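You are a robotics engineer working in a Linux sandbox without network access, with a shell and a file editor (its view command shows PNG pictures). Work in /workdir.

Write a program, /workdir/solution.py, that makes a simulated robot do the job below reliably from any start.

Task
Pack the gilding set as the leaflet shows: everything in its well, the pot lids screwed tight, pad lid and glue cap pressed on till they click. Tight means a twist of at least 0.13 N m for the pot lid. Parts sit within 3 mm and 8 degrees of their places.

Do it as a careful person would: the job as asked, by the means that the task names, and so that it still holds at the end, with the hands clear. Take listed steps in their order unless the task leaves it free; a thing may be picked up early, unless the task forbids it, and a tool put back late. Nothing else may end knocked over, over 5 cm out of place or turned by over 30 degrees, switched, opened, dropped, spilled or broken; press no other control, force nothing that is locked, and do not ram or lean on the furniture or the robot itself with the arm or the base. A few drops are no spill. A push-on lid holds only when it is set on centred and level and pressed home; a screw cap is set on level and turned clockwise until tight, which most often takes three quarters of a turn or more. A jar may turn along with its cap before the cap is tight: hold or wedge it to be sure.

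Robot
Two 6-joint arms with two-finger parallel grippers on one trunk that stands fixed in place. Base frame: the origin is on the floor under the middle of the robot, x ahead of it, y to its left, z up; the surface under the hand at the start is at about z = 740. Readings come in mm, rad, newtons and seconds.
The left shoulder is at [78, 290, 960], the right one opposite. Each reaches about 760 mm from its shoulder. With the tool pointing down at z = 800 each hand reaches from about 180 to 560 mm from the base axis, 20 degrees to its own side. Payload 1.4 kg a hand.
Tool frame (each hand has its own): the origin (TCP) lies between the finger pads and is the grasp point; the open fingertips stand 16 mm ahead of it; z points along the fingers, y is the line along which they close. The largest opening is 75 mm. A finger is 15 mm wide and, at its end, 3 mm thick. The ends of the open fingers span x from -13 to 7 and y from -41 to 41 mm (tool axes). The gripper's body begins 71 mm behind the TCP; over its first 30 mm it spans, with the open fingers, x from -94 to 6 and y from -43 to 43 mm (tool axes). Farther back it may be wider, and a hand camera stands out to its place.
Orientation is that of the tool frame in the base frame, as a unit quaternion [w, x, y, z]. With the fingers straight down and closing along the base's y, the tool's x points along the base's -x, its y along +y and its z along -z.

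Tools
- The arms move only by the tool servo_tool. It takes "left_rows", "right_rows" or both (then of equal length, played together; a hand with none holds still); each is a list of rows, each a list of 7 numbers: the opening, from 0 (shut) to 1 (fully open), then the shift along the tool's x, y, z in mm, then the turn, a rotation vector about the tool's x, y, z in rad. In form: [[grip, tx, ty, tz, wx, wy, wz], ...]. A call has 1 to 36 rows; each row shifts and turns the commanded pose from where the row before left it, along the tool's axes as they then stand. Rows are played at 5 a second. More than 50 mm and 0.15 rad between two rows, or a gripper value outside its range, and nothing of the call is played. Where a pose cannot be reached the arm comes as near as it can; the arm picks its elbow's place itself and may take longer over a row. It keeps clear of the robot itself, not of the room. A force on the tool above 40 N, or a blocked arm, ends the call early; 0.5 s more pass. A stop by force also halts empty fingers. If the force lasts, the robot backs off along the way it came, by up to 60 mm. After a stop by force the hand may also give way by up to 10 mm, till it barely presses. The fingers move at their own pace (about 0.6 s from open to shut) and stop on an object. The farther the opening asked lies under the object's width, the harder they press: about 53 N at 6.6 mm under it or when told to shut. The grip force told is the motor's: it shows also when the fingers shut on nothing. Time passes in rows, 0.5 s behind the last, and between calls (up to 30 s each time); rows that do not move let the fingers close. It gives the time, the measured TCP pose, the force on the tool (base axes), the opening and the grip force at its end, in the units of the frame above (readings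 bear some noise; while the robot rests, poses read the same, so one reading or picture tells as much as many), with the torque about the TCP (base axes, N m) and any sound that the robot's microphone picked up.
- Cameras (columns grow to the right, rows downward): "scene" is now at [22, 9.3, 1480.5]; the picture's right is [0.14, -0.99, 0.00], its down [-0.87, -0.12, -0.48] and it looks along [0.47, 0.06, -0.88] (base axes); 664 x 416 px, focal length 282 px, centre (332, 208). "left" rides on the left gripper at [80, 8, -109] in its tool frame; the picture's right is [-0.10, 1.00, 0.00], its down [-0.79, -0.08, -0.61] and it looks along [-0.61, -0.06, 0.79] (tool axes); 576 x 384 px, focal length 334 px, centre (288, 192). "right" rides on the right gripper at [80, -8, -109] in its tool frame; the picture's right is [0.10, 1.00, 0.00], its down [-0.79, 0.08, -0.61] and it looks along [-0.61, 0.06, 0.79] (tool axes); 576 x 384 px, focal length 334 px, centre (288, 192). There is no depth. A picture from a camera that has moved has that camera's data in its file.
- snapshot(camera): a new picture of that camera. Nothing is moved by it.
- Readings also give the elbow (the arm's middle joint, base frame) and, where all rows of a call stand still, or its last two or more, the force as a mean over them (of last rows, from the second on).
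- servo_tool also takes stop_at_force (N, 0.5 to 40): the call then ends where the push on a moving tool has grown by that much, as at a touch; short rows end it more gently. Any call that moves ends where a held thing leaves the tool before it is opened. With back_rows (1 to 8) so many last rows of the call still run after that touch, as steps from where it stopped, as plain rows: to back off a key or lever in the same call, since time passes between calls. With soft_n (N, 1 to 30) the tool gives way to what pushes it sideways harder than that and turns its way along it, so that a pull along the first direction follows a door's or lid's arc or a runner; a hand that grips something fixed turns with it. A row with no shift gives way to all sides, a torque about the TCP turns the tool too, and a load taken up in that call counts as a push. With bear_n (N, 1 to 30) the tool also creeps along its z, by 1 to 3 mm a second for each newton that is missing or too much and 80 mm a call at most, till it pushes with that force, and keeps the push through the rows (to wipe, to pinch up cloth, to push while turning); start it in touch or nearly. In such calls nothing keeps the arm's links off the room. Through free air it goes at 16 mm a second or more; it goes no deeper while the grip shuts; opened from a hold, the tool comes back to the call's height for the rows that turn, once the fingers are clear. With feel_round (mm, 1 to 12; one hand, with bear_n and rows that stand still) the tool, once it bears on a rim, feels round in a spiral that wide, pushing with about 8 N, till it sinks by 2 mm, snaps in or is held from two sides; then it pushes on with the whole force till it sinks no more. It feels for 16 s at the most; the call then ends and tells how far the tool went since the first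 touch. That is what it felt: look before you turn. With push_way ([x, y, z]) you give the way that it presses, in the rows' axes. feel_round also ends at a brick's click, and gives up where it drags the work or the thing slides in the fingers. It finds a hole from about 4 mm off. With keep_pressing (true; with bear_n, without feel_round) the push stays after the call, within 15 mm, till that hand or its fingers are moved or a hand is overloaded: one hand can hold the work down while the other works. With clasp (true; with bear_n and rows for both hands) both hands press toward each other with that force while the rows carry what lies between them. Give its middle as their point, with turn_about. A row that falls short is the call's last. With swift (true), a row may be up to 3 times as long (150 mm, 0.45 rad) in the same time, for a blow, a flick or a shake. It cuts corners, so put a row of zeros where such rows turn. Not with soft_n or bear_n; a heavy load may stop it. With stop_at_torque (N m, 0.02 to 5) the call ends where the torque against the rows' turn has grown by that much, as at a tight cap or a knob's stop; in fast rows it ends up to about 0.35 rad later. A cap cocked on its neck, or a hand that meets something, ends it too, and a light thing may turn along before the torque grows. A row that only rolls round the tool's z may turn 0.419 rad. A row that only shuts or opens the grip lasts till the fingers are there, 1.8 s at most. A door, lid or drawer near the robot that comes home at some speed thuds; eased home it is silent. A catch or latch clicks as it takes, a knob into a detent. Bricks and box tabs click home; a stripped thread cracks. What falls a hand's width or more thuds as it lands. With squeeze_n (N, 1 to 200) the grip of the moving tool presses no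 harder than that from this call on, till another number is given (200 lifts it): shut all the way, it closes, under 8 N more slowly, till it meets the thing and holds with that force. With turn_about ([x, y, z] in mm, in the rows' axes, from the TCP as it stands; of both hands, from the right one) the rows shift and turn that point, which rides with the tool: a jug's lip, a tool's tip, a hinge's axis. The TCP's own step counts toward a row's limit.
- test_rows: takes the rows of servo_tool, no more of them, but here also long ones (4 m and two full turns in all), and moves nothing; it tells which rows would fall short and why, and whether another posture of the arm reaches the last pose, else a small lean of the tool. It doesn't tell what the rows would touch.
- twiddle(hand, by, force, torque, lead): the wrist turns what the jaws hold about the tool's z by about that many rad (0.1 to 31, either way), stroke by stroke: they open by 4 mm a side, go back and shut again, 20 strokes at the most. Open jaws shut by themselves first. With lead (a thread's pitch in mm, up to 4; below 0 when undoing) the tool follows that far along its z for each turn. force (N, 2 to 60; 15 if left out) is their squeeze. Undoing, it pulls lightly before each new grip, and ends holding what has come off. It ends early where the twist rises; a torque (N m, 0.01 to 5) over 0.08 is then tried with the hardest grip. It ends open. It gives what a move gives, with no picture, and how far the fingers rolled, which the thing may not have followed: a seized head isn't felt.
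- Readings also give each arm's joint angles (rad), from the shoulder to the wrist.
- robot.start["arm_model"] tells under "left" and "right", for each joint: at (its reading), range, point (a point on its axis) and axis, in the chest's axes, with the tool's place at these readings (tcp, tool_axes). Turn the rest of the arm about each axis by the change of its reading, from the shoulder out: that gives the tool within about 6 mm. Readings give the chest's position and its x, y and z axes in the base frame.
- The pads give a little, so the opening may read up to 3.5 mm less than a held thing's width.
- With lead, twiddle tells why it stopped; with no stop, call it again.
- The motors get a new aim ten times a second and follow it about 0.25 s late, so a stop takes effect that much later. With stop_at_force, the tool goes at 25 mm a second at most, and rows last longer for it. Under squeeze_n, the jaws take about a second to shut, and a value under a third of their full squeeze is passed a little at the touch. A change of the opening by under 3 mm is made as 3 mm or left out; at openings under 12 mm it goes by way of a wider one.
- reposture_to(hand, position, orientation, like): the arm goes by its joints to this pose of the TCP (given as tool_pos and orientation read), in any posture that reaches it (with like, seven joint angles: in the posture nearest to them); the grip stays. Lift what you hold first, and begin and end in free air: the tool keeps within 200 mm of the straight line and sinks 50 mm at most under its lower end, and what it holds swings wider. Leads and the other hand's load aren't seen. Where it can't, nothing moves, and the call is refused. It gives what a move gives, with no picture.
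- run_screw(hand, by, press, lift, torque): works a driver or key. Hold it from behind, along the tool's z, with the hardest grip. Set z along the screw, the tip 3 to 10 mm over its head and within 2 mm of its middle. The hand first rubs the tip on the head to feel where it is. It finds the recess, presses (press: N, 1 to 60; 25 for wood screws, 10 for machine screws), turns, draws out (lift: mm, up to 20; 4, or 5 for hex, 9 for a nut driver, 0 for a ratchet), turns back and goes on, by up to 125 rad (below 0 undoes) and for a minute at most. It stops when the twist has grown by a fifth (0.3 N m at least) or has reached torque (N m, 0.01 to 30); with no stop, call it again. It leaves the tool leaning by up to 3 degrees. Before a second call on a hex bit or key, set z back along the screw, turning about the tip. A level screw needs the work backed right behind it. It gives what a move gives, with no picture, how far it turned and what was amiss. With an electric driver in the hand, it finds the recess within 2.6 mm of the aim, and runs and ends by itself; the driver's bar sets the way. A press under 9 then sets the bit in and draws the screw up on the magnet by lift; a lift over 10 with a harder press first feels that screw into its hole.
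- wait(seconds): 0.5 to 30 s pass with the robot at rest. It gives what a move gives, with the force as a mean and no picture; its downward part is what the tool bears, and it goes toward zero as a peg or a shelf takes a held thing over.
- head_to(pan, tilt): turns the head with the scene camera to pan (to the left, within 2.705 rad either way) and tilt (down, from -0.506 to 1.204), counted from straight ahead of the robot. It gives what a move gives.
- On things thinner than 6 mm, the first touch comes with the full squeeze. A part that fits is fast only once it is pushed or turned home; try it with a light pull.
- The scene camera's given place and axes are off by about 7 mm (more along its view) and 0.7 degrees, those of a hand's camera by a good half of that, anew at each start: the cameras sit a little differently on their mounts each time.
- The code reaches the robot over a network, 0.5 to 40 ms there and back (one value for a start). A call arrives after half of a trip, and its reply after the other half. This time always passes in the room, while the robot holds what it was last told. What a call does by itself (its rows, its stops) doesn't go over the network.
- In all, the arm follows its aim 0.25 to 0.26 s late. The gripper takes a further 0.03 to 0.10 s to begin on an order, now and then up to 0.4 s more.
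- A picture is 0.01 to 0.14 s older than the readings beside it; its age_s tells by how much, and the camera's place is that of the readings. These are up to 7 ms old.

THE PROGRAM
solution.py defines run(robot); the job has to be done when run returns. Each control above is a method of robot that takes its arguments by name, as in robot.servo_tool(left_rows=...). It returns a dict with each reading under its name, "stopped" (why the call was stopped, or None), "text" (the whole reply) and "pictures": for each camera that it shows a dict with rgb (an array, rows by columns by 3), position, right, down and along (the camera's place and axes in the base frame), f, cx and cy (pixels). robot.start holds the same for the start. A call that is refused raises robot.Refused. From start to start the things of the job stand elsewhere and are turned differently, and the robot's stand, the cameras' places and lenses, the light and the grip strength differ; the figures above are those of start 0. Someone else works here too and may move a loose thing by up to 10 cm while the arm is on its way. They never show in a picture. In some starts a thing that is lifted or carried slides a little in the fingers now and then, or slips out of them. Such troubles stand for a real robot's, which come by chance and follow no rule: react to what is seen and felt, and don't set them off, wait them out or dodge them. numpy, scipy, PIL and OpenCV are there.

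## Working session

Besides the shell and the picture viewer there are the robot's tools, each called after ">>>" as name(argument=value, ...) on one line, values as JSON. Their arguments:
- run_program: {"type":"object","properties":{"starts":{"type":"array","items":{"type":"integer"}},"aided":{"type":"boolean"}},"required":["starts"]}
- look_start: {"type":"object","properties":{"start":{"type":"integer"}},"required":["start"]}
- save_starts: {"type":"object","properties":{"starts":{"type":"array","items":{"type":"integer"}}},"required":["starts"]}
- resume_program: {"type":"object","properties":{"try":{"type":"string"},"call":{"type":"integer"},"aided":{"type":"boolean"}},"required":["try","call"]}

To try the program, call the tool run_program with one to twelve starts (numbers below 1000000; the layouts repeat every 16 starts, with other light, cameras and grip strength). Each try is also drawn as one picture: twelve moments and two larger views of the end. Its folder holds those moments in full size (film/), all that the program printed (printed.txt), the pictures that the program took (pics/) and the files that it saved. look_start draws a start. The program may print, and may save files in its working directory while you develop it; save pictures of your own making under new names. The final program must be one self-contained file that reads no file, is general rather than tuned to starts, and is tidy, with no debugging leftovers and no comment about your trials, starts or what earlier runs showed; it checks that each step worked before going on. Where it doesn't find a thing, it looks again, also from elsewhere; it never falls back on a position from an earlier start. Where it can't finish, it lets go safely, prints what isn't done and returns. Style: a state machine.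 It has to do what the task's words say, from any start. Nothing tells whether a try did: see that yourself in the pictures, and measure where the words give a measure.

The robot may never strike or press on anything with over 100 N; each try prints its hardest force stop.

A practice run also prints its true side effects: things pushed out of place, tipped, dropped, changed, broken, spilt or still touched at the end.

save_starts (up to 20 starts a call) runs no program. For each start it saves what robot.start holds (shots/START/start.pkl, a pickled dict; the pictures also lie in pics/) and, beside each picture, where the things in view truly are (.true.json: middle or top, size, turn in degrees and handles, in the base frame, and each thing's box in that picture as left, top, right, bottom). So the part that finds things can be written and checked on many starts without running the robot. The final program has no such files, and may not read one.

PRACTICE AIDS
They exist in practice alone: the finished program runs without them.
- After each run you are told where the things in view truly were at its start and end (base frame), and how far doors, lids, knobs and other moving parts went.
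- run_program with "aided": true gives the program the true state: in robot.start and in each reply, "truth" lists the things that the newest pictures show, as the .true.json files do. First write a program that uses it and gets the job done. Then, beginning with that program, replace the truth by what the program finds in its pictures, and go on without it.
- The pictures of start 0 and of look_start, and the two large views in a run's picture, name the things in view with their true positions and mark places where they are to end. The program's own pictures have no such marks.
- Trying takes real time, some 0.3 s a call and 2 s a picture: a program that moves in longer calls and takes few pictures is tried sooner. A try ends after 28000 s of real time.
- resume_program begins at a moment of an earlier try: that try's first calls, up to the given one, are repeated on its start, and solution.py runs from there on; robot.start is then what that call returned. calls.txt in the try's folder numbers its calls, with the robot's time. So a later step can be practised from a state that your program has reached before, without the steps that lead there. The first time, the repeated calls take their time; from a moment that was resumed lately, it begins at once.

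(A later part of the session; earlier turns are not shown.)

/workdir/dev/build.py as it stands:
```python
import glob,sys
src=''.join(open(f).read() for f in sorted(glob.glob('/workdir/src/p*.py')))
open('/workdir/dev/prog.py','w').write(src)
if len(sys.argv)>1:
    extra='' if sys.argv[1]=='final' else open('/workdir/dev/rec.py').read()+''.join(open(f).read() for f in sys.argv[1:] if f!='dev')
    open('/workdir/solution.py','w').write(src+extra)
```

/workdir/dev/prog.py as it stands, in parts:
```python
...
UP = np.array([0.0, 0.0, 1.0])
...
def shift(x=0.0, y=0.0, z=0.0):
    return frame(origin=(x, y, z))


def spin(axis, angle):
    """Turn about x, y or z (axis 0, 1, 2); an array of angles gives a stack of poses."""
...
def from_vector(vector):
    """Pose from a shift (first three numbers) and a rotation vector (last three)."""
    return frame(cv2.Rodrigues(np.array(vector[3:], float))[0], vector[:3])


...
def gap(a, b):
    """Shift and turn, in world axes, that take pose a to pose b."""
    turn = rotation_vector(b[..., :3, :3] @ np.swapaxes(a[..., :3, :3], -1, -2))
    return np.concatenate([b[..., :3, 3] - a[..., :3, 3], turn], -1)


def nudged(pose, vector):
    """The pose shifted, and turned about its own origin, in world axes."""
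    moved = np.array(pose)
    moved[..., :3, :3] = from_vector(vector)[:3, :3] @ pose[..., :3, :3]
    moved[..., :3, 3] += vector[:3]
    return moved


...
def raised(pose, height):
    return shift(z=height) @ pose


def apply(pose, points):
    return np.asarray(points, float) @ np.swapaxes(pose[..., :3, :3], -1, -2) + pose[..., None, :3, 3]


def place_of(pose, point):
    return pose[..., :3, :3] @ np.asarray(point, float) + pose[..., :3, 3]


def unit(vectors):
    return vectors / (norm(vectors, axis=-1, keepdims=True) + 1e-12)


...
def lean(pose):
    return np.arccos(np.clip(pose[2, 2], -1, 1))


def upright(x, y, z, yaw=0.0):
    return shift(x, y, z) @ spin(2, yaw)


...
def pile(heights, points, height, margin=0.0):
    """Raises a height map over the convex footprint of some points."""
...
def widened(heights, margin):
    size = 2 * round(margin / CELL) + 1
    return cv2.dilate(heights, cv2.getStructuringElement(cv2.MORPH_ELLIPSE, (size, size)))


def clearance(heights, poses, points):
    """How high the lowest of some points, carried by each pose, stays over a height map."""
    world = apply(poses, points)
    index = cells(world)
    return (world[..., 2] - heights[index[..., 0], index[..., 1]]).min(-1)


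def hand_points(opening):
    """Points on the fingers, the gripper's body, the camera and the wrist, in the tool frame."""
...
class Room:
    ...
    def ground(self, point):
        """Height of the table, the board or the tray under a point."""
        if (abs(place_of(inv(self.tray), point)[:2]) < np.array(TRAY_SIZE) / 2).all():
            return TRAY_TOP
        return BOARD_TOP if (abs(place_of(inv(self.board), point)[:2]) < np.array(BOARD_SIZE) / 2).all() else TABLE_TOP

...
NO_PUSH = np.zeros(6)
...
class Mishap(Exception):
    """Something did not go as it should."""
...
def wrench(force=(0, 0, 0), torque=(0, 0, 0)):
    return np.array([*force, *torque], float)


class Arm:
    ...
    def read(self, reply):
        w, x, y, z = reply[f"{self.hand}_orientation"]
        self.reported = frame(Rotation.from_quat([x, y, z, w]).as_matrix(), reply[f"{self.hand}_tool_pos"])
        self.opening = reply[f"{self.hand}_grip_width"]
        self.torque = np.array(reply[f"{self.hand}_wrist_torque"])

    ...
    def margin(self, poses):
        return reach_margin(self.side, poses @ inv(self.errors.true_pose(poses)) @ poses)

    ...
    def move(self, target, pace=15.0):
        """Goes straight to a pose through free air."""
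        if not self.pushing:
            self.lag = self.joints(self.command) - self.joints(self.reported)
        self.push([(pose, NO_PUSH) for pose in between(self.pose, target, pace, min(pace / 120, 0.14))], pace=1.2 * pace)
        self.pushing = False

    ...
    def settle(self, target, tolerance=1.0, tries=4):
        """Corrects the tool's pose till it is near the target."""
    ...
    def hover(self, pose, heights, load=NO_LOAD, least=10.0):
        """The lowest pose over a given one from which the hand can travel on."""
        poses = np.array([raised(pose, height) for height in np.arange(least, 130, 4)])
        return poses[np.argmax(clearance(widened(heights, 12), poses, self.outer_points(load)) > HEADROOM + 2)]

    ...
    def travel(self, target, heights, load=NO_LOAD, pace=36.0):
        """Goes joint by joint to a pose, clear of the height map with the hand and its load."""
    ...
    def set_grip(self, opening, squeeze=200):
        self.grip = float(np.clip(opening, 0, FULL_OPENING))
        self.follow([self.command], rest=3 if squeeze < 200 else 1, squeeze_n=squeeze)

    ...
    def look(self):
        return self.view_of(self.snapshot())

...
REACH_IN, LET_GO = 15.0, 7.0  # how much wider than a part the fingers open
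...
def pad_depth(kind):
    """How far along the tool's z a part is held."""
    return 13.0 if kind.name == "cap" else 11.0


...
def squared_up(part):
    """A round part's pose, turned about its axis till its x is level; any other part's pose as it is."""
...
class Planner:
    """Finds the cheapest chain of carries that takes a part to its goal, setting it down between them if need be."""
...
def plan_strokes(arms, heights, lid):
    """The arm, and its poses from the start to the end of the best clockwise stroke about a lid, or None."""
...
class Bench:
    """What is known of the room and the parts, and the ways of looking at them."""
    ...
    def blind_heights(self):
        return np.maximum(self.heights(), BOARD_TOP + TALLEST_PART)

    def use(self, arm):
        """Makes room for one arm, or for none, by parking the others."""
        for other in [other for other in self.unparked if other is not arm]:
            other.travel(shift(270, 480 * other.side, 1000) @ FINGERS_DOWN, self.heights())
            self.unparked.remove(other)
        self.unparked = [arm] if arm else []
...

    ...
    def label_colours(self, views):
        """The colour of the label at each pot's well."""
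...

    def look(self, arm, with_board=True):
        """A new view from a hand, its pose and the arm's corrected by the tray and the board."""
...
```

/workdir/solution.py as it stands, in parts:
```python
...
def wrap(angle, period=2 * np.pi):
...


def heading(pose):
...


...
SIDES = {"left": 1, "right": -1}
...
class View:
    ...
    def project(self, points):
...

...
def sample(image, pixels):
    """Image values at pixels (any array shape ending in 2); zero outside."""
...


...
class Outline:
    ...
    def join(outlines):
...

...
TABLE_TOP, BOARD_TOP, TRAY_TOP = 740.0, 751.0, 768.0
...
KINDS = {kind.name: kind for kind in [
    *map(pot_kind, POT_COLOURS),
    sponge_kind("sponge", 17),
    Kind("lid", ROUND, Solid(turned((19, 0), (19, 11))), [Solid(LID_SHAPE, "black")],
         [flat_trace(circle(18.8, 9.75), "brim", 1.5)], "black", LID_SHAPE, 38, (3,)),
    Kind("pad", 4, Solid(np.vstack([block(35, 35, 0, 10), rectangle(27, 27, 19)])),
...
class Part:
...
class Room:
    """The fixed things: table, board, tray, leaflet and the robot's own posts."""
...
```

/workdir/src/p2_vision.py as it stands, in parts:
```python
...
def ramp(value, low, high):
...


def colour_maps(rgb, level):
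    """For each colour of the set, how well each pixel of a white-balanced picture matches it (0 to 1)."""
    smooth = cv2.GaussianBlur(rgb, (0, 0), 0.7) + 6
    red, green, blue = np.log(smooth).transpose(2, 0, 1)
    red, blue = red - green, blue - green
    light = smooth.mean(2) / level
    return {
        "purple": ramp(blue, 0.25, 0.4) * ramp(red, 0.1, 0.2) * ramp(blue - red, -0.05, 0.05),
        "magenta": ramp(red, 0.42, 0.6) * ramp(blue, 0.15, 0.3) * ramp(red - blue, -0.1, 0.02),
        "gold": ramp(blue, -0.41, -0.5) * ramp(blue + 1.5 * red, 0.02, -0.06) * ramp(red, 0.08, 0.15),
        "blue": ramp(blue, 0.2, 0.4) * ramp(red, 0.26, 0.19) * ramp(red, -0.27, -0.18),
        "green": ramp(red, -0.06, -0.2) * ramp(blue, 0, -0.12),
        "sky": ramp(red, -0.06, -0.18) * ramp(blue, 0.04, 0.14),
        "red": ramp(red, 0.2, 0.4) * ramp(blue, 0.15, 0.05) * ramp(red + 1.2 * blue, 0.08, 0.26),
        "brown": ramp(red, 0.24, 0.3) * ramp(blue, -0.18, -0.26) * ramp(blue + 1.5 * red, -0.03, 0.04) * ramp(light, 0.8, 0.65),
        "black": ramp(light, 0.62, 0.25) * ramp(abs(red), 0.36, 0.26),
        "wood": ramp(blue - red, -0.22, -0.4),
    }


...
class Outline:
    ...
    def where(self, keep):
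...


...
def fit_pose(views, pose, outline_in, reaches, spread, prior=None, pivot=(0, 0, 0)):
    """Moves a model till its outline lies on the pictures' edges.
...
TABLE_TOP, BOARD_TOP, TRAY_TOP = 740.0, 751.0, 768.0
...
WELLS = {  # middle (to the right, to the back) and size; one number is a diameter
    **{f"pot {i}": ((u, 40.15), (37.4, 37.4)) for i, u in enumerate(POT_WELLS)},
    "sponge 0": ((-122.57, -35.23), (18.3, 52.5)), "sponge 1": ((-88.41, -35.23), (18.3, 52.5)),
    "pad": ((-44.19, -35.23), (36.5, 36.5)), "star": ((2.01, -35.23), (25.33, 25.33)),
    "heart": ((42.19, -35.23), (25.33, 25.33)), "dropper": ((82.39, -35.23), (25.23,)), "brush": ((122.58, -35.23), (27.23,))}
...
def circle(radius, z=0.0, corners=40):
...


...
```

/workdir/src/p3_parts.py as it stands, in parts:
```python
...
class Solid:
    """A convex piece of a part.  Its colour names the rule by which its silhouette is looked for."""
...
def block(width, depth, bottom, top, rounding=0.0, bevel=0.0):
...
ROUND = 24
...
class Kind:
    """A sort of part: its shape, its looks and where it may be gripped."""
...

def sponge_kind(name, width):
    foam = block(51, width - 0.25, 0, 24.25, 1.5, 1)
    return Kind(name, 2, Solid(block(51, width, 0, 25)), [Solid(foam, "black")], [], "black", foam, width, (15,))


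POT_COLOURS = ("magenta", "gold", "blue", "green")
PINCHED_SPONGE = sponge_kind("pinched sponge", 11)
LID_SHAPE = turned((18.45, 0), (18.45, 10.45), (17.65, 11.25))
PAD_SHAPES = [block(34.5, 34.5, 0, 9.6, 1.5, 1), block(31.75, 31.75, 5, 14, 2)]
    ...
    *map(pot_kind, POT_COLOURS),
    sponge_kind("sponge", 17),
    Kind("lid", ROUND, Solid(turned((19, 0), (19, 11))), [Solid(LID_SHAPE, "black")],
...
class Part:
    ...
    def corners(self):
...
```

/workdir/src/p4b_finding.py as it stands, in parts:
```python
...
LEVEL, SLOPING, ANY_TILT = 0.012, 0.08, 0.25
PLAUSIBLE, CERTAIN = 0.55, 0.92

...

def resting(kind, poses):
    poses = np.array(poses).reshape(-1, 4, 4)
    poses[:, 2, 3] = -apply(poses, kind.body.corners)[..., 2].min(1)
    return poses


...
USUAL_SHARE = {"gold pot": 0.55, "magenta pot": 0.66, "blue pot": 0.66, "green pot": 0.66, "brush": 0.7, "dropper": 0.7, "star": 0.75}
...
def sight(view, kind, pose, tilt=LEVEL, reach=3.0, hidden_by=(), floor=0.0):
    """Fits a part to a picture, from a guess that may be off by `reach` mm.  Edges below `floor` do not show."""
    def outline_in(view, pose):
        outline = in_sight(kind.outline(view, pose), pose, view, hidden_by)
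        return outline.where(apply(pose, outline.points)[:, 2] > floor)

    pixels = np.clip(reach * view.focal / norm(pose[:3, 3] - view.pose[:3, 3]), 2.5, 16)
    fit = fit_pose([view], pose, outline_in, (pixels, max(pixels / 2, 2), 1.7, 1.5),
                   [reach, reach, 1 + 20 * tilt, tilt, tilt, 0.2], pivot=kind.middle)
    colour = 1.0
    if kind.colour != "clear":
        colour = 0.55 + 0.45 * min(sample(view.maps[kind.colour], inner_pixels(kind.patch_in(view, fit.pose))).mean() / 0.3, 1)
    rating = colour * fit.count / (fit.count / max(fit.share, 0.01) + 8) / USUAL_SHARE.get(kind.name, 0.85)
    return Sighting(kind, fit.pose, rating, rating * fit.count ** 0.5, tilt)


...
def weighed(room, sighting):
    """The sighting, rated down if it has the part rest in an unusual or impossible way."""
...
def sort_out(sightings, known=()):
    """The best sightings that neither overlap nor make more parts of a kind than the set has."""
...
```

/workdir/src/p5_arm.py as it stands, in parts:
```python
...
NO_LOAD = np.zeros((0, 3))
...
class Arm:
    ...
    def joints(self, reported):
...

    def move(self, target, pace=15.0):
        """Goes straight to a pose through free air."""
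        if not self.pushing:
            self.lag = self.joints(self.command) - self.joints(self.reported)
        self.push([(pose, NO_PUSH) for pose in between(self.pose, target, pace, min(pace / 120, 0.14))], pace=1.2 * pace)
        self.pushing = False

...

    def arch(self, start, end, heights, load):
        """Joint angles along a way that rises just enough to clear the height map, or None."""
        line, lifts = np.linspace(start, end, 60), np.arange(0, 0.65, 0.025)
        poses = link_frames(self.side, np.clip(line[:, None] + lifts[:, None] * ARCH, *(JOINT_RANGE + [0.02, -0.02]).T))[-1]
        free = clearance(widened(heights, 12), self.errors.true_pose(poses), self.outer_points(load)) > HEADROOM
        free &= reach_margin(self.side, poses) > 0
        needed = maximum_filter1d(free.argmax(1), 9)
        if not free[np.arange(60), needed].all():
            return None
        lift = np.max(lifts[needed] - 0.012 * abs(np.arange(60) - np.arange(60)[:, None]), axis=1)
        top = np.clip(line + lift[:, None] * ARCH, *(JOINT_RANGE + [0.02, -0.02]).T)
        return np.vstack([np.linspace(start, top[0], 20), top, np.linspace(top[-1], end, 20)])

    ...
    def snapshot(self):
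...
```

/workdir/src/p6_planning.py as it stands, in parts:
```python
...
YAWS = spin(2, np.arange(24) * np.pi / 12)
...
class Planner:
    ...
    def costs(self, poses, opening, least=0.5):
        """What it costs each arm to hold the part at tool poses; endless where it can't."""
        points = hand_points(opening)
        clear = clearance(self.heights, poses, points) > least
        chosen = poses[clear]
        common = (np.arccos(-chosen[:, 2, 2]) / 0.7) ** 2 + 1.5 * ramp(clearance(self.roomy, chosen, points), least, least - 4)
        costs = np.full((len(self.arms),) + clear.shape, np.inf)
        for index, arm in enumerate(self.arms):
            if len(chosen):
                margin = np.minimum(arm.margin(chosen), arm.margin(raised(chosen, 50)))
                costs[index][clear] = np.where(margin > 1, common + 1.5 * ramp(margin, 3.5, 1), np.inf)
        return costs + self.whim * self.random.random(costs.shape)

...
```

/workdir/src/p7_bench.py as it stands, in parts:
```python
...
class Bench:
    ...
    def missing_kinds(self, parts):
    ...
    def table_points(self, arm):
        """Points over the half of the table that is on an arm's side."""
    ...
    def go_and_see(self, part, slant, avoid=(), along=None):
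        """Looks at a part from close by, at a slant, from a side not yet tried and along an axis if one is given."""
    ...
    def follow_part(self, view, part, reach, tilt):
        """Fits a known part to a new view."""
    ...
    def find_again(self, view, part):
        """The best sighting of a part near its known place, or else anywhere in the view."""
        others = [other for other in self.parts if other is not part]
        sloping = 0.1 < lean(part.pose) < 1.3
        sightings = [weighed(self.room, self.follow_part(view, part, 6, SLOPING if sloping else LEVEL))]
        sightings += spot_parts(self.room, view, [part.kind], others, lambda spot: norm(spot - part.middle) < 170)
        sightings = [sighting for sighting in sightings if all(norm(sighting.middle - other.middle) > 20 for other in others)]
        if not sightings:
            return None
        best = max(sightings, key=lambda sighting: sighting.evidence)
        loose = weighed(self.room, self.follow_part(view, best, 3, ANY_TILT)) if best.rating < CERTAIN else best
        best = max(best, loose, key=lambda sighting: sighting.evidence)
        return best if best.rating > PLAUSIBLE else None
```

```bash
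cd /workdir && python - <<'E'
import re
def sub(f,a,b,n=1):
    s=open(f).read(); assert s.count(a)>=1,(f,a); open(f,'w').write(s.replace(a,b)) 
sub('src/p2_vision.py','"sky": ramp(red, -0.06, -0.18) * ramp(blue, 0.04, 0.14),','"sky": ramp(red, -0.06, -0.18) * ramp(blue + 0.3 * red, -0.12, -0.02),')
sub('src/p3_parts.py','PINCHED_SPONGE = sponge_kind("pinched sponge", 11)\n','')
sub('src/p3_parts.py','def sponge_kind(name, width):','def sponge_kind(width):')
sub('src/p3_parts.py','return Kind(name, 2, Solid(block(51','return Kind("sponge", 2, Solid(block(51')
sub('src/p3_parts.py','sponge_kind("sponge", 17)','sponge_kind(17)')
sub('src/p4b_finding.py','[reach, reach, 1 + 20 * tilt, tilt, tilt, 0.2]','[reach, reach, 25 * tilt, tilt, tilt, 0.2]')
E
cat > src/p8_handling.py <<'E'


# ---------------------------------------------------------------------------------------------------- handling

DIP_TILT = np.radians(9)


def seated_in_fingers(kind, held):
    """A part's pose in the tool frame, once the shut fingers have centred it and squared it up."""
    across = held[1, :3] * [1, 1, 0]
    if kind.symmetry != ROUND:
        across = np.sign(across) * (abs(across) == abs(across).max())
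    pinch = place_of(inv(held), (0, 0, pad_depth(kind))) * (1 - abs(across) if kind.symmetry != ROUND else UP)
    turn = np.cross(held[:3, :3] @ unit(across), [0, 1, 0])
    centred = nudged(held @ shift(*pinch), np.append([0, -place_of(held, pinch)[1], 0], turn))
    return centred @ shift(*-pinch)


class Hold:
    """A part in an arm's fingers."""

    def __init__(self, bench, arm, part):
        self.bench, self.arm, self.part = bench, arm, part
        self.kind = sponge_kind(arm.opening) if part.kind.name == "sponge" else part.kind
        self.held = seated_in_fingers(part.kind, inv(arm.pose) @ part.pose)

    @property
    def pose(self):
        return self.arm.pose @ self.held

    @property
    def load(self):
        return apply(self.held, self.kind.body.corners)

    def tool_for(self, pose):
        return pose @ inv(self.held)

    def watch(self, leeway=1.0, floor=0.0):
        """Takes a picture, and from it corrects the arm's pose and the part's place in the fingers."""
        arm, kind = self.arm, self.kind
        self.part.pose = self.pose
        view = self.bench.look(arm)
        guess, axes = self.pose, np.kron(np.eye(2), arm.pose[:3, :3])

        def outline_in(view, pose):
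            outline = kind.outline(view, pose)
            return outline.where(apply(pose, outline.points)[:, 2] > floor)

        def fit(start, reaches, spread):
            return fit_pose([view], start, outline_in, reaches, axes @ np.diag(np.square(spread)) @ axes.T, guess, kind.middle)

        best = fit(guess, (3 * leeway, 2, 1.5), np.array([0.6 * leeway, 0.3, 0.6 * leeway, 0.004, 0.008 * leeway, 0.006]))
        usual = USUAL_SHARE.get(kind.name, 0.85)
        if best.share < 0.9 * usual:
            starts = [arm.pose @ shift(x, 0, z + pad_depth(kind)) @ spin(1, turn) @ shift(z=-pad_depth(kind)) @ self.held
                      for x, z in ((0, 0), (4, 3), (-4, -3), (-3, 4), (3, -4)) for turn in (0, -0.2, 0.2)]
            slid = max((fit(start, (8, 4, 2, 1.5), [4, 0.4, 4, 0.006, 0.15, 0.008]) for start in starts), key=lambda fit: fit.count)
            if slid.count > 1.4 * best.count and slid.share > 0.85 * usual:
                best = slid
        self.held = inv(arm.pose) @ best.pose
        self.part.pose = best.pose
        return best

    def carry(self, target, heights, least):
        """Takes the part to some height over a pose."""
        arm = self.arm
        arm.travel(arm.hover(self.tool_for(target), heights, self.load, least), heights, self.load, pace=28)

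    def line_up(self, target, steps):
        """Lowers the part to some heights over a pose in turn, looking at it before and after each."""
        for height in steps:
            self.watch()
            self.arm.move(self.tool_for(raised(target, height)), pace=9)
        self.watch()
        self.arm.settle(self.tool_for(raised(target, steps[-1])), 1.2)
        self.arm.note_lag()

    def push(self, stages, point=(0, 0, 0), pace=4.0, **options):
        """Goes through (pose of the part, force) stages; the force acts at a point of the part."""
        return self.arm.push([(self.tool_for(pose), wrench(force)) for pose, force in stages],
                             place_of(self.held, point), pace, **options)

    def wiggle(self, pose, down, sideways):
        """Bears down on the part while pushing it round to all sides."""
        self.push([(pose, force) for force in [*circle(sideways, -down, 12), *circle(sideways, -down, 12)[:1], -down * UP]], pace=6)

    def height_over(self, pose):
        return place_of(self.pose, self.kind.middle)[2] - place_of(pose, self.kind.middle)[2]

    def dip(self, rim, toward, back, height, tilt):
        """The part's pose with its foot's edge `toward` some side lowest, set back from its place in the well's rim."""
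        edge = self.edge(toward)
        return rim @ shift(*edge - back * toward + height * UP) @ from_vector([0, 0, 0, *tilt * np.cross(UP, toward)]) @ shift(*-edge)

    def edge(self, toward):
        return toward * self.kind.width / 2 if self.kind.symmetry == ROUND else np.sign(toward) * self.kind.size / 2

    def best_corner(self, rim, heights, whim):
        """The side of the well toward which the part and the hand have the most room to lean."""
        points = np.vstack([hand_points(self.arm.opening), apply(self.held, self.kind.body.corners[self.kind.body.corners[:, 2] > 20])])

        def rating(toward):
            poses = self.tool_for(np.array([self.dip(rim, toward, back, height, DIP_TILT) for back, height in ((3, 30), (3, -4), (0, -4))]))
            room = sum(min(clearance(widened(heights, margin), poses, points).min(), 2) for margin in (0, 4))
            return room + 4 * min(self.arm.margin(poses).min(), 2) - poses[1, 2, 2] + whim * self.bench.random.random()

        sides = circle(1, corners=8)
        return max(sides if self.kind.symmetry == ROUND else sides[1::2], key=rating)

    def insert(self, goal, heights, whim):
        """Dips a corner of the part into its well, slides it home, rights it and lowers it; tells whether it went in."""
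        depth = TRAY_TOP - goal[2, 3]
        rim = raised(goal, depth)
        toward = self.best_corner(rim, heights, whim)
        edge, along = self.edge(toward), rim[:3, :3] @ toward
        self.line_up(self.dip(rim, toward, 3, 0, DIP_TILT), (10, 2.5))
        self.push([(self.dip(rim, toward, 3, -4, DIP_TILT), -0.7 * UP)], edge)
        self.push([(self.dip(rim, toward, 0, -4, DIP_TILT), 1.2 * along + aside * np.cross(UP, along) - 0.7 * UP)
                   for aside in (0, 0.6, -0.6, 0)], edge)
        self.push([(goal, 0.8 * along - UP)], edge, pace=3)
        self.push([(goal, -3 * UP)])
        for sideways in (1.2, 2.2):
            if self.height_over(goal) > 1.5:
                self.wiggle(goal, 2.0, sideways)
        return self.height_over(goal) < min(0.5 * depth, 4.5)

    def set_on(self, goal, rim, sunk):
        """Sets a lid level on a neck that stands `rim` higher than its goal; tells whether it sank to within `sunk`."""
        self.line_up(goal, (rim + 9, rim + 2.5))
        self.push([(raised(goal, rim - 3), -0.3 * UP)])
        for sideways in (0.5, 1.0, 1.5, 2.2):
            self.wiggle(raised(goal, sunk), 0.7, sideways)
            if self.height_over(goal) < sunk:
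                break
        self.push([(raised(goal, sunk / 2), -2.5 * UP)])
        return self.height_over(goal) < sunk

    def let_go(self, heights):
        """Eases off, opens as far as there is room, and lifts the hand clear."""
        arm, width = self.arm, self.part.kind.width
        self.push([(self.pose, -0.4 * UP)], pace=8)
        self.part.pose = self.pose
        openings = width + np.arange(REACH_IN, LET_GO - 1, -2)
        room = [min(clearance(widened(heights, 2), arm.pose, hand_points(opening)), 0) for opening in openings]
        arm.set_grip(openings[np.argmax(room)])
        arm.rise(self.bench.heights(), 50)
E
cat > src/p9_job.py <<'E'


# ----------------------------------------------------------------------------------------------------- the job

WELL_DEPTH = 12.0
MOST_CARRIES = 9
TIGHT = 0.25


class State(enum.Enum):
    """The states of the job; each is run by the method of the same name, which returns the next one."""
    FIND_ROOM = enum.auto()
    CALIBRATE = enum.auto()
    SURVEY = enum.auto()
    CHOOSE = enum.auto()
    SEARCH = enum.auto()
    INSPECT = enum.auto()
    PICK = enum.auto()
    SET_DOWN = enum.auto()
    INSERT = enum.auto()
    COVER = enum.auto()
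    SCREW = enum.auto()
    PRESS = enum.auto()
    CHECK = enum.auto()
    RECOVER = enum.auto()
    REVIEW = enum.auto()
    FINISH = enum.auto()
    DONE = enum.auto()


@dataclass(eq=False)
class Step:
    """A part goes into a well, or onto the part of its base step.  The height is its underside's over the tray."""
    name: str
    well: str
    height: float = -WELL_DEPTH
    turn: float = 0.0
    base: object = None
    part: Part = None
    carries: int = 0
    failures: int = 0
    done: bool = False

    def __str__(self):
        return f"{self.name} onto the {self.base.name}" if self.base else f"{self.name} into its well"


def leaflet_steps(colours):
    pots = [Step(f"{colour} pot", f"pot {index}") for index, colour in enumerate(colours)]
    pad, dropper = Step("pad", "pad", -5.0), Step("dropper", "dropper")
    return [*pots,
            *(Step("lid", pot.well, pot.height + 20.5, base=pot) for pot in pots),
            pad, *(Step("sponge", f"sponge {index}", turn=np.pi / 2) for index in range(2)),
            Step("pad lid", "pad", pad.height + 9.6, base=pad),
            Step("star", "star"), Step("heart", "heart"),
            Step("brush", "brush"), dropper,
            Step("cap", "dropper", dropper.height + 42.0, base=dropper)]


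class Job:
    """The state machine."""

    def __init__(self, robot):
        self.robot = robot
        self.bench = Bench(robot)
        self.steps = []
        self.step = None
        self.transfer = None
        self.hold = None
        self.mishaps = 0

    def run(self, state=State.FIND_ROOM):
        while state is not State.DONE:
            try:
                state = getattr(self, state.name.lower())()
            except (Mishap, self.robot.Refused) as trouble:
                print(f"{state.name}: {trouble}")
                self.mishaps += 1
                state = State.DONE if state is State.FINISH else State.RECOVER if self.mishaps < 40 else State.FINISH
        for step in self.steps:
            if not step.done:
                print(f"Not done: {step}")

    def goal(self, step):
        return self.bench.room.tray @ shift(*WELLS[step.well][0], step.height) @ spin(2, step.turn)

    def work_heights(self):
        """The height map without the step's part, and with its base only up to where the part sits."""
        step = self.step
        heights = self.bench.heights(but=[step.part, step.base and step.base.part])
        if step.base:
            pile(heights, step.base.part.corners, self.goal(step)[2, 3])
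        return heights

    def failed(self, why):
        print(f"{self.step}: {why}")
        self.step.failures += 1
        return State.CHOOSE

    def find_room(self):
        for pan, tilt in ((0.1, 1.0), (-0.15, 0.9), (0.35, 0.9), (0.0, 1.15)):
            if self.bench.find_room(pan, tilt):
                break
        if self.bench.room is None:
            print("Not done: the tray was not found")
            return State.FINISH
        return State.CALIBRATE

    def calibrate(self):
        views = []
        for arm in self.bench.arms:
            views += self.bench.calibrate(arm)
            if len(arm.errors.samples) < 5:
                raise Mishap(f"the {arm.hand} camera does not find the tray")
        self.steps = leaflet_steps(self.bench.label_colours(views))
        return State.SURVEY

    def survey(self):
        self.bench.find_missing(False)
        return State.CHOOSE

    def choose(self):
        steps = [step for step in self.steps if not step.done and step.carries < MOST_CARRIES and (not step.base or step.base.done)]
        if not steps:
            return State.REVIEW
        step = self.step = steps[0]
        if step.part not in self.bench.parts:
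            free = [part for part in self.bench.parts if part.kind.name == step.name and all(other.part is not part for other in self.steps)]
            if not free:
                return State.SEARCH
            step.part = min(free, key=lambda part: norm(part.middle - self.goal(step)[:3, 3]))
        return State.INSPECT

    def search(self):
        """Looks for a lost part: round where it was, then all over the table."""
        step, count = self.step, len(self.bench.parts)
        step.carries += 1
        if step.part:
            self.bench.find_near(step.part.middle)
        if len(self.bench.parts) == count:
            self.bench.find_missing(True)
        step.part = None
        return State.CHOOSE

    def inspect(self):
        """Looks closely at the step's part and plans its next carry."""
        step, bench = self.step, self.bench
        step.carries += 1
        if not bench.locate(step.part):
            bench.parts.remove(step.part)
            return State.SEARCH
        planner = Planner(bench.arms, bench.room, self.work_heights(), step.part, bench.random, min(0.7 * step.failures, 2))
        self.transfer = planner.plan(self.goal(step))
        return State.PICK if self.transfer else self.failed("no way to grip it")

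    def pick(self):
        bench, part, arm = self.bench, self.step.part, self.transfer.arm
        grasp = inv(part.pose) @ squared_up(part) @ self.transfer.grasp
        bench.use(arm).grip = part.kind.width + REACH_IN
        arm.travel(arm.hover(part.pose @ grasp, bench.heights(), least=50), bench.blind_heights())
        if not bench.keep_in_sight(arm, part, 5):
            return self.failed("it is not where it was")
        above = raised(part.pose @ grasp, max(part.corners[:, 2].max() + 4 - place_of(part.pose @ grasp, (0, 0, 16))[2], 8))
        arm.move(above)
        arm.settle(above, 2.5)
        arm.move(part.pose @ grasp, pace=10)
        if not bench.keep_in_sight(arm, part, 3):
            arm.rise(bench.heights(), 50)
            return self.failed("it is not between the fingers")
        arm.settle(part.pose @ grasp, 1.2)
        soft = part.kind.name == "sponge"
        arm.set_grip(0, 10 if soft else 25)
        if not (5 if soft else part.kind.width - 4.5) < arm.opening < part.kind.width + 2:
            raise Mishap(f"the fingers read {arm.opening} mm on the {part.kind.name}")
        self.hold = Hold(bench, arm, part)
        arm.rise(bench.heights(but=[part]), 15, self.hold.load)
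        self.hold.watch(2.5)
        if not self.transfer.final:
            return State.SET_DOWN
        return State.COVER if self.step.base else State.INSERT

    def let_go(self):
        hold, self.hold = self.hold, None
        hold.let_go(self.work_heights())

    def set_down(self):
        hold, target = self.hold, self.transfer.target
        hold.carry(target, self.bench.heights(but=[hold.part]), 20)
        hold.line_up(target, (4,))
        hold.push([(target, -1.5 * UP)])
        self.let_go()
        return State.CHOOSE

    def insert(self):
        hold, goal, heights = self.hold, self.transfer.target, self.work_heights()
        hold.carry(goal, heights, 36)
        for attempt in range(3):
            if hold.insert(goal, heights, 3 * (attempt + self.step.failures)):
                break
            hold.push([(raised(goal, 22), np.zeros(3))], pace=8)
            hold.watch(2.5)
        self.let_go()
        return State.CHECK

    def cover(self):
        hold, goal = self.hold, self.transfer.target
        rim = self.step.base.part.corners[:, 2].max() - goal[2, 3]
        hold.carry(goal, self.bench.heights(but=[hold.part]), rim + 18)
        for _ in range(3):
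            if hold.set_on(goal, rim, 5.5):
                if self.step.name != "lid":
                    return State.PRESS
                self.let_go()
                return State.SCREW
            hold.push([(raised(goal, rim + 10), np.zeros(3))], pace=8)
            hold.watch(2.5)
        raise Mishap(f"the {self.step.name} does not go on")

    def screw(self):
        """Turns the lid clockwise, stroke by stroke, till it resists with twice the twist that counts as tight."""
        bench, lid, goal = self.bench, self.step.part, self.goal(self.step)
        plan = plan_strokes(bench.arms, self.work_heights(), goal)
        if plan is None:
            return self.failed("no room to turn it")
        arm, poses = plan
        centre, opening = place_of(inv(poses[0]), goal[:3, 3]), lid.kind.width + 12
        bench.use(arm).grip = opening
        arm.travel(arm.hover(poses[0], bench.heights(), least=30), bench.heights())
        bench.look(arm)
        arm.move(raised(poses[0], 14))
        arm.settle(raised(poses[0], 14), 2.5)
        tight = False
        for _ in range(int(110 / (len(poses) - 1))):
            arm.move(poses[0], pace=8)
            bench.look(arm)
            arm.settle(poses[0], 1.2)
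            arm.note_lag()
            arm.set_grip(0, 28)
            if abs(arm.opening - lid.kind.width + 1.5) > 3:
                raise Mishap("the lid is not between the fingers")
            arm.push([(pose, wrench(-2 * UP)) for pose in poses], centre, pace=12, stop_at_torque=TIGHT)
            for _ in range(2):
                arm.push([(arm.pose, wrench(-2 * UP, -0.5 * UP))], centre, pace=4, rest=2)
            tight = arm.torque[2] > TIGHT
            arm.push([(arm.pose, NO_PUSH)], centre)
            arm.set_grip(opening)
            if tight:
                break
            reached = np.argmin(norm(gap(poses, arm.pose)[:, 3:], axis=1))
            arm.push([(raised(pose, 2), NO_PUSH) for pose in poses[reached::-1]], pace=17)
            arm.pushing = False
        arm.rise(bench.heights(), 50)
        return State.CHECK if tight else self.failed("it does not get tight")

    def press(self):
        """Presses the lid or cap straight down, harder and harder, till it clicks."""
        hold, goal = self.hold, self.transfer.target
        start, clicked = hold.pose, False
        for force in np.arange(5, 34, 3.0):
            clicked = "click" in hold.push([(hold.pose, -force * UP)], pace=8, rest=2)["text"]
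            if clicked or norm(gap(start, hold.pose)[:2]) > 5:
                break
        hold.push([(hold.pose, -less * UP) for less in np.linspace(force, 1, 8)], pace=15)
        self.let_go()
        return State.CHECK if clicked else self.failed("no click")

    def check(self):
        step, bench = self.step, self.bench
        step.done = bench.sits_at(bench.look(bench.unparked[0]), step.part, self.goal(step))
        return State.CHOOSE if step.done else self.failed("it does not sit in its place")

    def recover(self):
        """Puts down what is still held, opens the fingers and lifts the hand clear."""
        hold, self.hold = self.hold, None
        if self.step:
            self.step.failures += 1
        for arm in self.bench.unparked:
            if hold and arm.opening > 4:
                hold.put_down(self.bench.heights(but=[hold.part]))
            else:
                if hold:
                    hold.part.pose = upright(*hold.pose[:2, 3], self.bench.room.ground(hold.pose[:3, 3]))
                arm.push([(arm.pose, NO_PUSH)])
                arm.set_grip(max(arm.grip, arm.opening + REACH_IN))
                arm.rise(self.bench.heights(), 30)
        return State.CHOOSE if self.steps else State.FIND_ROOM

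    def review(self):
        return State.FINISH

    def finish(self):
        self.bench.use(None)
        return State.DONE


def run(robot):
    Job(robot).run()
E
```

```text
(no output)
```

```bash
cd /workdir && grep -l " s3 a" runs/*/log.txt; grep -h " s[34] a" runs/01[3-9]*/log.txt | tail -8 | cut -c1-200
python - <<'E'
def sub(f,a,b):
    s=open(f).read(); assert s.count(a)==1,(f,a,s.count(a)); open(f,'w').write(s.replace(a,b)) 
sub('src/p5_arm.py','''    def move(self, target, pace=15.0):
        """Goes straight to a pose through free air."""
        if not self.pushing:
            self.lag = self.joints(self.command) - self.joints(self.reported)
''','''    def note_lag(self):
        if not self.pushing:
            self.lag = self.joints(self.command) - self.joints(self.reported)

    def move(self, target, pace=15.0):
        """Goes straight to a pose through free air."""
        self.note_lag()
''')
sub('src/p5_arm.py','''    def arch(self, start''','''    def rise(self, heights, least, load=NO_LOAD):
        self.move(self.hover(self.pose, heights, load, least), pace=12)

    def arch(self, start''')
sub('src/p6_planning.py','raised(chosen, 50)','raised(chosen, 60)')
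sub('src/p7_bench.py','''        sloping = 0.1 < lean(part.pose) < 1.3
        sightings = [weighed(self.room, self.follow_part(view, part, 6, SLOPING if sloping else LEVEL))]''','''        sightings = [weighed(self.room, self.follow_part(view, part, 6, tilt_of(part)))]''')
sub('src/p4b_finding.py','''def resting(kind''','''def tilt_of(part):
    return SLOPING if abs(wrap(lean(part.pose), np.pi / 2)) > 0.08 else LEVEL


def resting(kind''')
s=open('src/p7_bench.py').read()
s+='''
    def locate(self, part):
        """Looks at a part from close by, from up to three sides, and tells whether it is there."""
        tried, best = [], None
        for _ in range(3):
            view = self.go_and_see(part, 0.6, tried)
            tried.append(unit(view.pose[:3, 3] - part.middle))
            seen = self.find_again(view, part)
            if seen and (best is None or seen.rating > best.rating):
                best, part.pose = seen, seen.pose
            if best and best.rating > CLEAR and norm(view.project(part.middle) - view.centre) < 190:
                break
        if best and part.kind.name == "cap" and lean(part.pose) > 1:
            self.find_mouth(part)
        return best is not None

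    def find_mouth(self, cap):
        """Looks at both ends of the lying cap, and turns its pose so that the hollow end is its underside."""
        hollows = []
        for end in (cap.pose, cap.pose @ shift(z=cap.kind.size[2]) @ spin(0, np.pi)):
            view = self.go_and_see(cap, 0.95, along=-end[:3, 2])
            hollows.append((hollowness(view, self.follow_part(view, Part(cap.kind, end), 4, LEVEL).pose), end))
        cap.pose = max(hollows, key=lambda hollow: hollow[0])[1]

    def keep_in_sight(self, arm, part, reach):
        """Corrects a part's pose from where the hand is, and tells whether the part is still there."""
        seen = self.follow_part(self.look(arm), part, reach, tilt_of(part))
        if seen.rating > PLAUSIBLE - 0.1:
            part.pose = seen.pose
        return seen.rating > PLAUSIBLE - 0.1

    def adopt(self, sightings):
        """Takes new sightings among the known parts; the doubtful ones only after a closer look."""
        found = sort_out(sightings, self.parts)
        self.parts += found
        for sighting in found:
            if sighting.rating < CLEAR and not self.locate(sighting):
                self.parts.remove(sighting)

    def find_missing(self, on_tray):
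        for _ in range(3):
            sightings = []
            for arm in sorted(self.arms, key=lambda arm: arm not in self.unparked):
                if self.missing_kinds(self.parts + [seen for seen in sort_out(sightings, self.parts) if seen.rating > CERTAIN]):
                    sightings += self.survey(arm, self.table_points(arm), 7, on_tray)
            self.adopt(sightings)

    def find_near(self, point):
        points = np.vstack([circle(radius, BOARD_TOP, 10) + point * [1, 1, 0] for radius in (15, 50, 85, 115)])
        arm = max(self.arms, key=lambda arm: arm.side * point[1])
        self.adopt(self.survey(arm, points, 4, True))

    def sits_at(self, view, part, goal):
        """Fits a part anew and tells whether it is at its goal, in any of the turns that look the same."""
        kind = part.kind
        goal = min(goal @ YAWS[::24 // kind.symmetry], key=lambda pose: norm(gap(pose, part.pose)[3:]))
        starts, part.pose = (part.pose, raised(goal, 5), raised(goal, 11)), goal
        there, elsewhere = self.follow_part(view, part, 1, LEVEL), []
        for part.pose in starts:
            elsewhere.append(self.follow_part(view, part, 3, ANY_TILT))
        best = max(elsewhere, key=lambda seen: seen.evidence)
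        astray = norm(best.middle - place_of(goal, kind.middle)) > 2.5 or lean(best.pose) > 0.1
        astray &= best.evidence > 1.3 * there.evidence
        part.pose = best.pose if astray else goal
        return not astray and there.rating > PLAUSIBLE - 0.1
'''
open('src/p7_bench.py','w').write(s)
sub('src/p4b_finding.py','PLAUSIBLE, CERTAIN = 0.55, 0.92','PLAUSIBLE, CLEAR, CERTAIN = 0.55, 0.8, 0.92')
s=open('src/p4b_finding.py').read()
s+='''

def hollowness(view, cap):
    """How unevenly lit the underside of a cap is, as the inside of a hollow end is; nothing if it faces away."""
    if unit(view.pose[:3, 3] - cap[:3, 3]) @ cap[:3, 2] > -0.3:
        return 0.0
    disc = np.vstack([circle(radius, corners=16) for radius in (2, 3.5, 5, 6.3)])
    light = sample(cv2.GaussianBlur(view.rgb[..., 2], (0, 0), 1), view.project(apply(cap, disc)))
    return light.std() / light.mean()
'''
open('src/p4b_finding.py','w').write(s)
s=open('src/p8_handling.py').read()
s=s.replace('''        self.bench, self.arm, self.part = bench, arm, part
''','''        self.bench, self.arm, self.part, self.origin = bench, arm, part, part.pose
''')
s+='''
    def set_down(self, target):
        heights = self.bench.heights(but=[self.part])
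        self.arm.rise(heights, 5, self.load)
        self.carry(target, heights, 20)
        self.line_up(target, (4,))
        self.push([(target, -1.5 * UP)])
        self.let_go(heights)
'''
open('src/p8_handling.py','w').write(s)
sub('src/p9_job.py','''        hold, target = self.hold, self.transfer.target
        hold.carry(target, self.bench.heights(but=[hold.part]), 20)
        hold.line_up(target, (4,))
        hold.push([(target, -1.5 * UP)])
        self.let_go()
''','''        self.hold.set_down(self.transfer.target)
        self.hold = None
''')
sub('src/p9_job.py','''            if hold and arm.opening > 4:
                hold.put_down(self.bench.heights(but=[hold.part]))
            else:
                if hold:
                    hold.part.pose = upright(*hold.pose[:2, 3], self.bench.room.ground(hold.pose[:3, 3]))
                arm.push([(arm.pose, NO_PUSH)])
''','''            arm.push([(arm.pose, NO_PUSH)], rest=4)
            if hold and arm.opening > 4:
                hold.set_down(hold.origin)
            else:
                if hold:
                    hold.part.pose = upright(*hold.pose[:2, 3], self.bench.room.ground(hold.pose[:3, 3]))
''')
E
cat > dev/rec.py <<'E'


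# ---- development recorder
import pickle, time, io, os, sys, builtins
np.set_printoptions(precision=2, suppress=True, linewidth=200)
_LOG = open("log.txt", "w"); _REC = open("rec.pkl", "wb"); _T0 = time.time()
NAMES={'pot lid':'lid','set sponge':'sponge','felt glue pad':'pad','glue pad lid':'pad lid','new star stamp':'star','new heart stamp':'heart','stubby dusting brush':'brush','tacky glue dropper':'dropper','dropper cap':'cap',**{f'{c} flake pot':f'{c} pot' for c in('magenta','gold','blue','green')}}
G = {}
def log(*a):
    builtins.print(*a, file=_LOG); _LOG.flush()
def print(*a): log("!!", *a)
def rec(**k):
    pickle.dump(k, _REC); _REC.flush()
def fmt(v): return np.array2string(np.asarray(v) * [1, 1, 1, 57.3, 57.3, 57.3], precision=1)
def f1(v): return np.array2string(np.asarray(v), precision=1)
class Spy:
    def __init__(s, robot): s._r = robot; s.start = robot.start; s.n = 0; s.t = 0; s.truth = robot.start.get("truth"); s.last = robot.start; s.Refused = robot.Refused; s.k = 0; s.name = os.path.basename(os.getcwd())
    def __getattr__(s, name):
        f = getattr(s._r, name)
        def call(**k):
            s.n += 1
            r = f(**k); s.t = r.get("time_s", s.t)
            if name != "snapshot":
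                s.last = r
                extra = [l for l in r["text"].split("\n") if not l.startswith(("time_s", "left_", "right_", "chest", "head pan", "left joints allow", "right joints allow", "truth"))]
                if extra or r.get("stopped"): log(f"  [{s.n} {s.t}] {name}", {a: b for a, b in k.items() if "rows" not in a}, "STOP:", r.get("stopped"), "|", " / ".join(extra)[:400])
            else:
                s.truth = r.get("truth"); p = r["pictures"][k["camera"]]
                os.makedirs("p", exist_ok=True); cv2.imwrite(f"p/{s.n}.png", p["rgb"][..., ::-1])
                rec(kind="pic", n=s.n, cam=k["camera"], meta={a: b for a, b in p.items() if a != "rgb"}, truth=r.get("truth"))
            return r
        return call
def truth_of(part):
    job = G["job"]; tray = job.bench.room.tray
    c = [t for t in job.robot.truth or [] if NAMES.get(t["name"]) == part.kind.name]
    if not c: return ""
    W = tray @ inv(upright(*np.round((tray[:2, 3] - [32, 0]) / 50) * 50 + [32, 0], 768, -np.pi / 2))
    t = min(c, key=lambda t: norm(place_of(W, t["centre"]) - part.middle))
    return f"est-true {f1(part.middle - place_of(W, t['centre']))} tilt {57.3*lean(part.pose):.0f}/{t['tilt']} yaw {57.3*(heading(part.pose)-heading(W)):.0f}/{t['yaw']:.0f}"
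def spy(cls, name):
    def deco(after):
        old = getattr(cls, name)
        def new(self, *a, **k):
            r = old(self, *a, **k); after(self, r, *a, **k); return r
        setattr(cls, name, new)
    return deco
def N(): return G["job"].robot.n
@spy(Arm, "look")
def _(self, v):
    v.n = N(); rec(kind="view", n=v.n, hand=self.hand, pose=v.pose, mount=self.mount, opening=self.opening, balance=self.balance, reported=self.reported, play=self.play.copy())
@spy(Bench, "look")
def _(self, v, arm, *a, **k): rec(kind="placed", n=v.n, pose=v.pose, placed=v.placed); G["look"] = f"v{v.n}{'' if v.placed else ' unplaced'} drift {fmt(arm.drift)}"
def fit_note(tag, part, extra):
    log(f"   {tag} {part.kind.name} {G.get('look')} {extra} {truth_of(part)}"); rec(kind="fit", tag=tag, n=int(G["look"].split()[0][1:]), name=part.kind.name, pose=part.pose, width=part.kind.width)
@spy(Bench, "find_again")
def _(self, s, view, part): fit_note("again", s or part, s and f"r{s.rating:.2f} moved {norm(s.middle - part.middle):.0f}")
@spy(Bench, "keep_in_sight")
def _(self, ok, arm, part, reach): fit_note("keep", part, f"{ok} r{G['ff'][-1].rating:.2f}")
@spy(Bench, "follow_part")
def _(self, s, *a): G["ff"] = G.get("ff", [])[-3:] + [s]
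@spy(Bench, "sits_at")
def _(self, ok, view, part, goal): fit_note("sits", part, f"{ok} " + " ".join(f"[r{s.rating:.2f} e{s.evidence:.1f} {f1(s.middle - place_of(goal, s.kind.middle))} {57.3*lean(s.pose):.0f}]" for s in G["ff"]))
@spy(Bench, "adopt")
def _(self, r, s): log("   adopted", [(p.kind.name, round(float(p.rating), 2)) for p in self.parts if p in s], "missing", [k.name for k in self.missing_kinds(self.parts)])
@spy(Bench, "find_room")
def _(self, r, *a): log("room", r, self.room and self.room.tray[:3, 3]); self.room and rec(kind="room", tray=self.room.tray, leaflet=self.room.leaflet, start_truth=self.robot.start.get("truth"))
@spy(Planner, "plan")
def _(self, t, goal): log("   plan", t and f"{t.arm.hand} final {t.final} pitch {57.3*np.arctan2(np.hypot(*t.grasp[:2,2]), -t.grasp[2,2]) * np.sign(-t.grasp[2,0]):.0f} z {t.grasp[2,3]:.0f} to {f1(t.target[:3,3])} margins {t.arm.margin(squared_up(self.part) @ t.grasp):.1f} {t.arm.margin(t.target @ t.grasp):.1f}")
_watch = Hold.watch
def _w(self, *a, **k):
    h = self.held @ shift(*self.kind.middle); f = _watch(self, *a, **k)
    fit_note("watch", Part(self.kind, self.part.pose), f"s{f.share:.2f} n{f.count:.0f} moved {fmt(gap(h, self.held @ shift(*self.kind.middle)))}"); return f
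Hold.watch = _w
@spy(Hold, "__init__")
def _(self, r, bench, arm, part): log("   gripped", arm.opening, "off plan", fmt(gap(inv(G["job"].transfer.grasp) @ inv(squared_up(part)) @ part.pose, self.held)))
def forces(arm):
    r = arm.robot.last; return f"F {f1(r[arm.hand + '_ft_force'])} T {np.array(r[arm.hand + '_wrist_torque'])} w {arm.opening}"
@spy(Hold, "push")
def _(self, r, stages, point=(0, 0, 0), *a, **k): log(f"     push [{N()}] {f1(stages[-1][1])} err {fmt(gap(G['job'].transfer.target @ shift(*point), self.pose @ shift(*point)))} {forces(self.arm)}")
@spy(Arm, "push")
def _(self, r, stages, *a, **k):
    if G.get("state") == "screw": log(f"     turn [{N()}] {len(stages)} err {fmt(gap(stages[-1][0], self.pose))} {forces(self)}")
class _P(pickle.Pickler):
    def persistent_id(s, o):
        if isinstance(o, Spy): return "robot"
        if isinstance(o, Kind): return ("kind", o.name, o.width)
        if isinstance(o, type) and globals().get(o.__name__) is o and o.__module__ == __name__: return ("class", o.__name__)
class _U(pickle.Unpickler):
    def persistent_load(s, i):
        if i == "robot": return s.robot
        return globals()[i[1]] if i[0] == "class" else KINDS[i[1]] if KINDS[i[1]].width == i[2] else sponge_kind(i[2])
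def _state(name):
    old = getattr(Job, name)
    def new(self):
        G["job"] = self; G["state"] = name
        log(f"{name.upper()} [{N()}] t{self.robot.t:.0f} real{time.time() - _T0:.0f}", self.step or "")
        os.makedirs("ck", exist_ok=True)
        with open(f"ck/{N()}_{name}.pkl", "wb") as f: _P(f).dump(self)
        return old(self)
    setattr(Job, name, new)
for _s in State:
    if _s is not State.DONE: _state(_s.name.lower())
def restore(robot, run, n, name):
    robot = Spy(robot); robot.n = n
    u = _U(open(f"/workdir/runs/{run}/ck/{n}_{name}.pkl", "rb")); u.robot = robot; job = G["job"] = u.load()
    job.bench.room and rec(kind="room", tray=job.bench.room.tray, leaflet=job.bench.room.leaflet)
    return job
def run(robot):
    Job(Spy(robot)).run()
E
cat > dev/x_j1.py <<'E'
def run(robot):
    robot = Spy(robot); robot.n = 126
    st = pickle.load(open("/workdir/runs/020_start8/state.pkl", "rb"))
    r = robot.wait(seconds=0.5)
    robot.start = dict(r, pictures={h: robot.snapshot(camera=h)["pictures"][h] for h in SIDES})
    job = G["job"] = Job(robot); b = job.bench
    b.room = Room(st["tray"], st["leaflet"]); b.unparked = []; rec(kind="room", tray=b.room.tray, leaflet=b.room.leaflet)
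    for a, s in zip(b.arms, st["arms"]):
        a.errors.weights = s["weights"]; a.errors.samples = s["samples"]; a.mount = s["mount"]; a.balance = s["balance"]; a.last_picture = robot.start["pictures"][a.hand]
    b.parts = [Part(KINDS[n], p) for n, p in st["parts"]]
    job.steps = leaflet_steps(["magenta", "gold", "blue", "green"])
    job.steps = [job.steps[0], job.steps[4]] + [s for s in job.steps if s.name in ("pad", "pad lid", "dropper", "cap")]
    job.run(State.SURVEY)
E
python dev/build.py dev/x_j1.py && python -c "
import ast;ast.parse(open('solution.py').read())"; tail -3 runs/020_start8/calls.txt | cut -c1-200; du -sh runs; df -h /workdir | tail -1
```

```text
runs/013_start0/log.txt
runs/014_start0/log.txt
  s3 a100 [-0.91 -2.43  0.23 -0.05  0.31  0.77] T [-0.04  0.    0.14] F [-5.26  1.53  0.91] 36.6 8.0
  s3 a120 [-1.94  0.71 -0.13  0.39  0.38  1.15] T [0.08 0.04 0.2 ] F [-4.84  1.2   0.87] 37.0 9.9
  s4 a20 [-1.99 -0.72 -0.93  0.02 -0.09  1.8 ] T [-0.01 -0.06  0.34] F [ 1.62 -2.    3.34] 37.0 14.6
  s4 a40 [-7.74  0.88 -1.67  0.32  1.6   0.89] T [0.01 0.13 0.19] F [-0.59 -0.64  2.04] 37.0 9.1
  s4 a60 [-3.58  0.83 -1.28  0.52  0.8   1.48] T [0.07 0.06 0.17] F [-1.79 -0.21  1.5 ] 37.3 11.3
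  s4 a80 [-0.5  -1.01 -1.31 -0.22 -0.07  1.31] T [ 0.08 -0.14  0.24] F [-5.9   1.28  2.06] 37.3 11.1
  s4 a100 [-1.35  0.23 -1.15  0.49  0.1   1.8 ] T [-0.01 -0.04  0.25] F [-4.23  1.12  1.03] 37.0 9.9
  s4 a120 [-2.39  0.01 -1.09  0.54  0.59  1.6 ] T [-0.01 -0.01  0.21] F [-5.13  1.06  2.18] 37.0 9.0
124 274.0 s servo_tool
125 274.1 s snapshot
126 278.4 s servo_tool
585M	runs
/dev/vda        252G  3.1G   79G   4% /
```

>>> resume_program(try="020_start8", call=126, aided=true)

```text
start 8: the program ran to its end; ended at 2136 s after 903 calls; force stops 0; side effects: none; picture: runs/021_start8/film.png
truly, at the start (base frame, mm): magenta flake pot middle [302.0, 140.0, 766.0], turned -59.0 degrees; gold flake pot middle [337.0, 467.0, 766.0], turned 173.0 degrees; blue flake pot middle [519.0, 544.0, 755.0], turned 5.0 degrees; green flake pot middle [263.0, 317.0, 766.0], turned -4.0 degrees; set sponge middle [302.0, -247.0, 752.0], turned 86.0 degrees; set sponge middle [339.0, -170.0, 763.0], turned 178.0 degrees; felt glue pad middle [549.0, -206.0, 760.0], turned 44.0 degrees; new star stamp middle [297.0, -185.0, 772.0], turned -90.0 degrees; new heart stamp middle [397.0, -185.0, 772.0], turned -90.0 degrees; tacky glue dropper middle [293.0, 16.0, 781.0], turned 152.0 degrees; stubby dusting brush middle [411.0, -246.0, 771.0], turned -41.0 degrees; pot lid middle [280.0, 502.0, 756.0], turned -92.0 degrees; pot lid middle [290.0, 400.0, 756.0], turned 50.0 degrees; pot lid middle [428.0, 490.0, 756.0], turned 170.0 degrees; pot lid middle [575.0, 450.0, 745.0], turned -98.0 degrees; glue pad lid middle [425.0, -113.0, 757.0], turned 34.0 degrees
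truly, at the end (base frame, mm): magenta flake pot middle [472.0, 252.0, 771.0], turned 177.0 degrees; gold flake pot middle [337.0, 467.0, 766.0], turned 173.0 degrees; blue flake pot middle [519.0, 544.0, 755.0], turned 5.0 degrees; green flake pot middle [263.0, 317.0, 766.0], turned -4.0 degrees; set sponge middle [302.0, -247.0, 752.0], turned 86.0 degrees; set sponge middle [339.0, -170.0, 763.0], turned 178.0 degrees; felt glue pad middle [397.0, 195.0, 772.0], turned -91.0 degrees; new star stamp middle [297.0, -185.0, 772.0], turned -90.0 degrees; new heart stamp middle [397.0, -185.0, 772.0], turned -90.0 degrees; tacky glue dropper middle [396.0, 68.0, 786.0], turned 54.0 degrees; stubby dusting brush middle [411.0, -246.0, 771.0], turned -41.0 degrees; pot lid middle [280.0, 502.0, 756.0], turned -92.0 degrees; pot lid middle [290.0, 400.0, 756.0], turned 50.0 degrees; pot lid middle [428.0, 490.0, 756.0], turned 170.0 degrees; pot lid middle [472.0, 252.0, 782.0], turned 74.0 degrees; glue pad lid middle [397.0, 195.0, 779.0], turned -1.0 degrees
```

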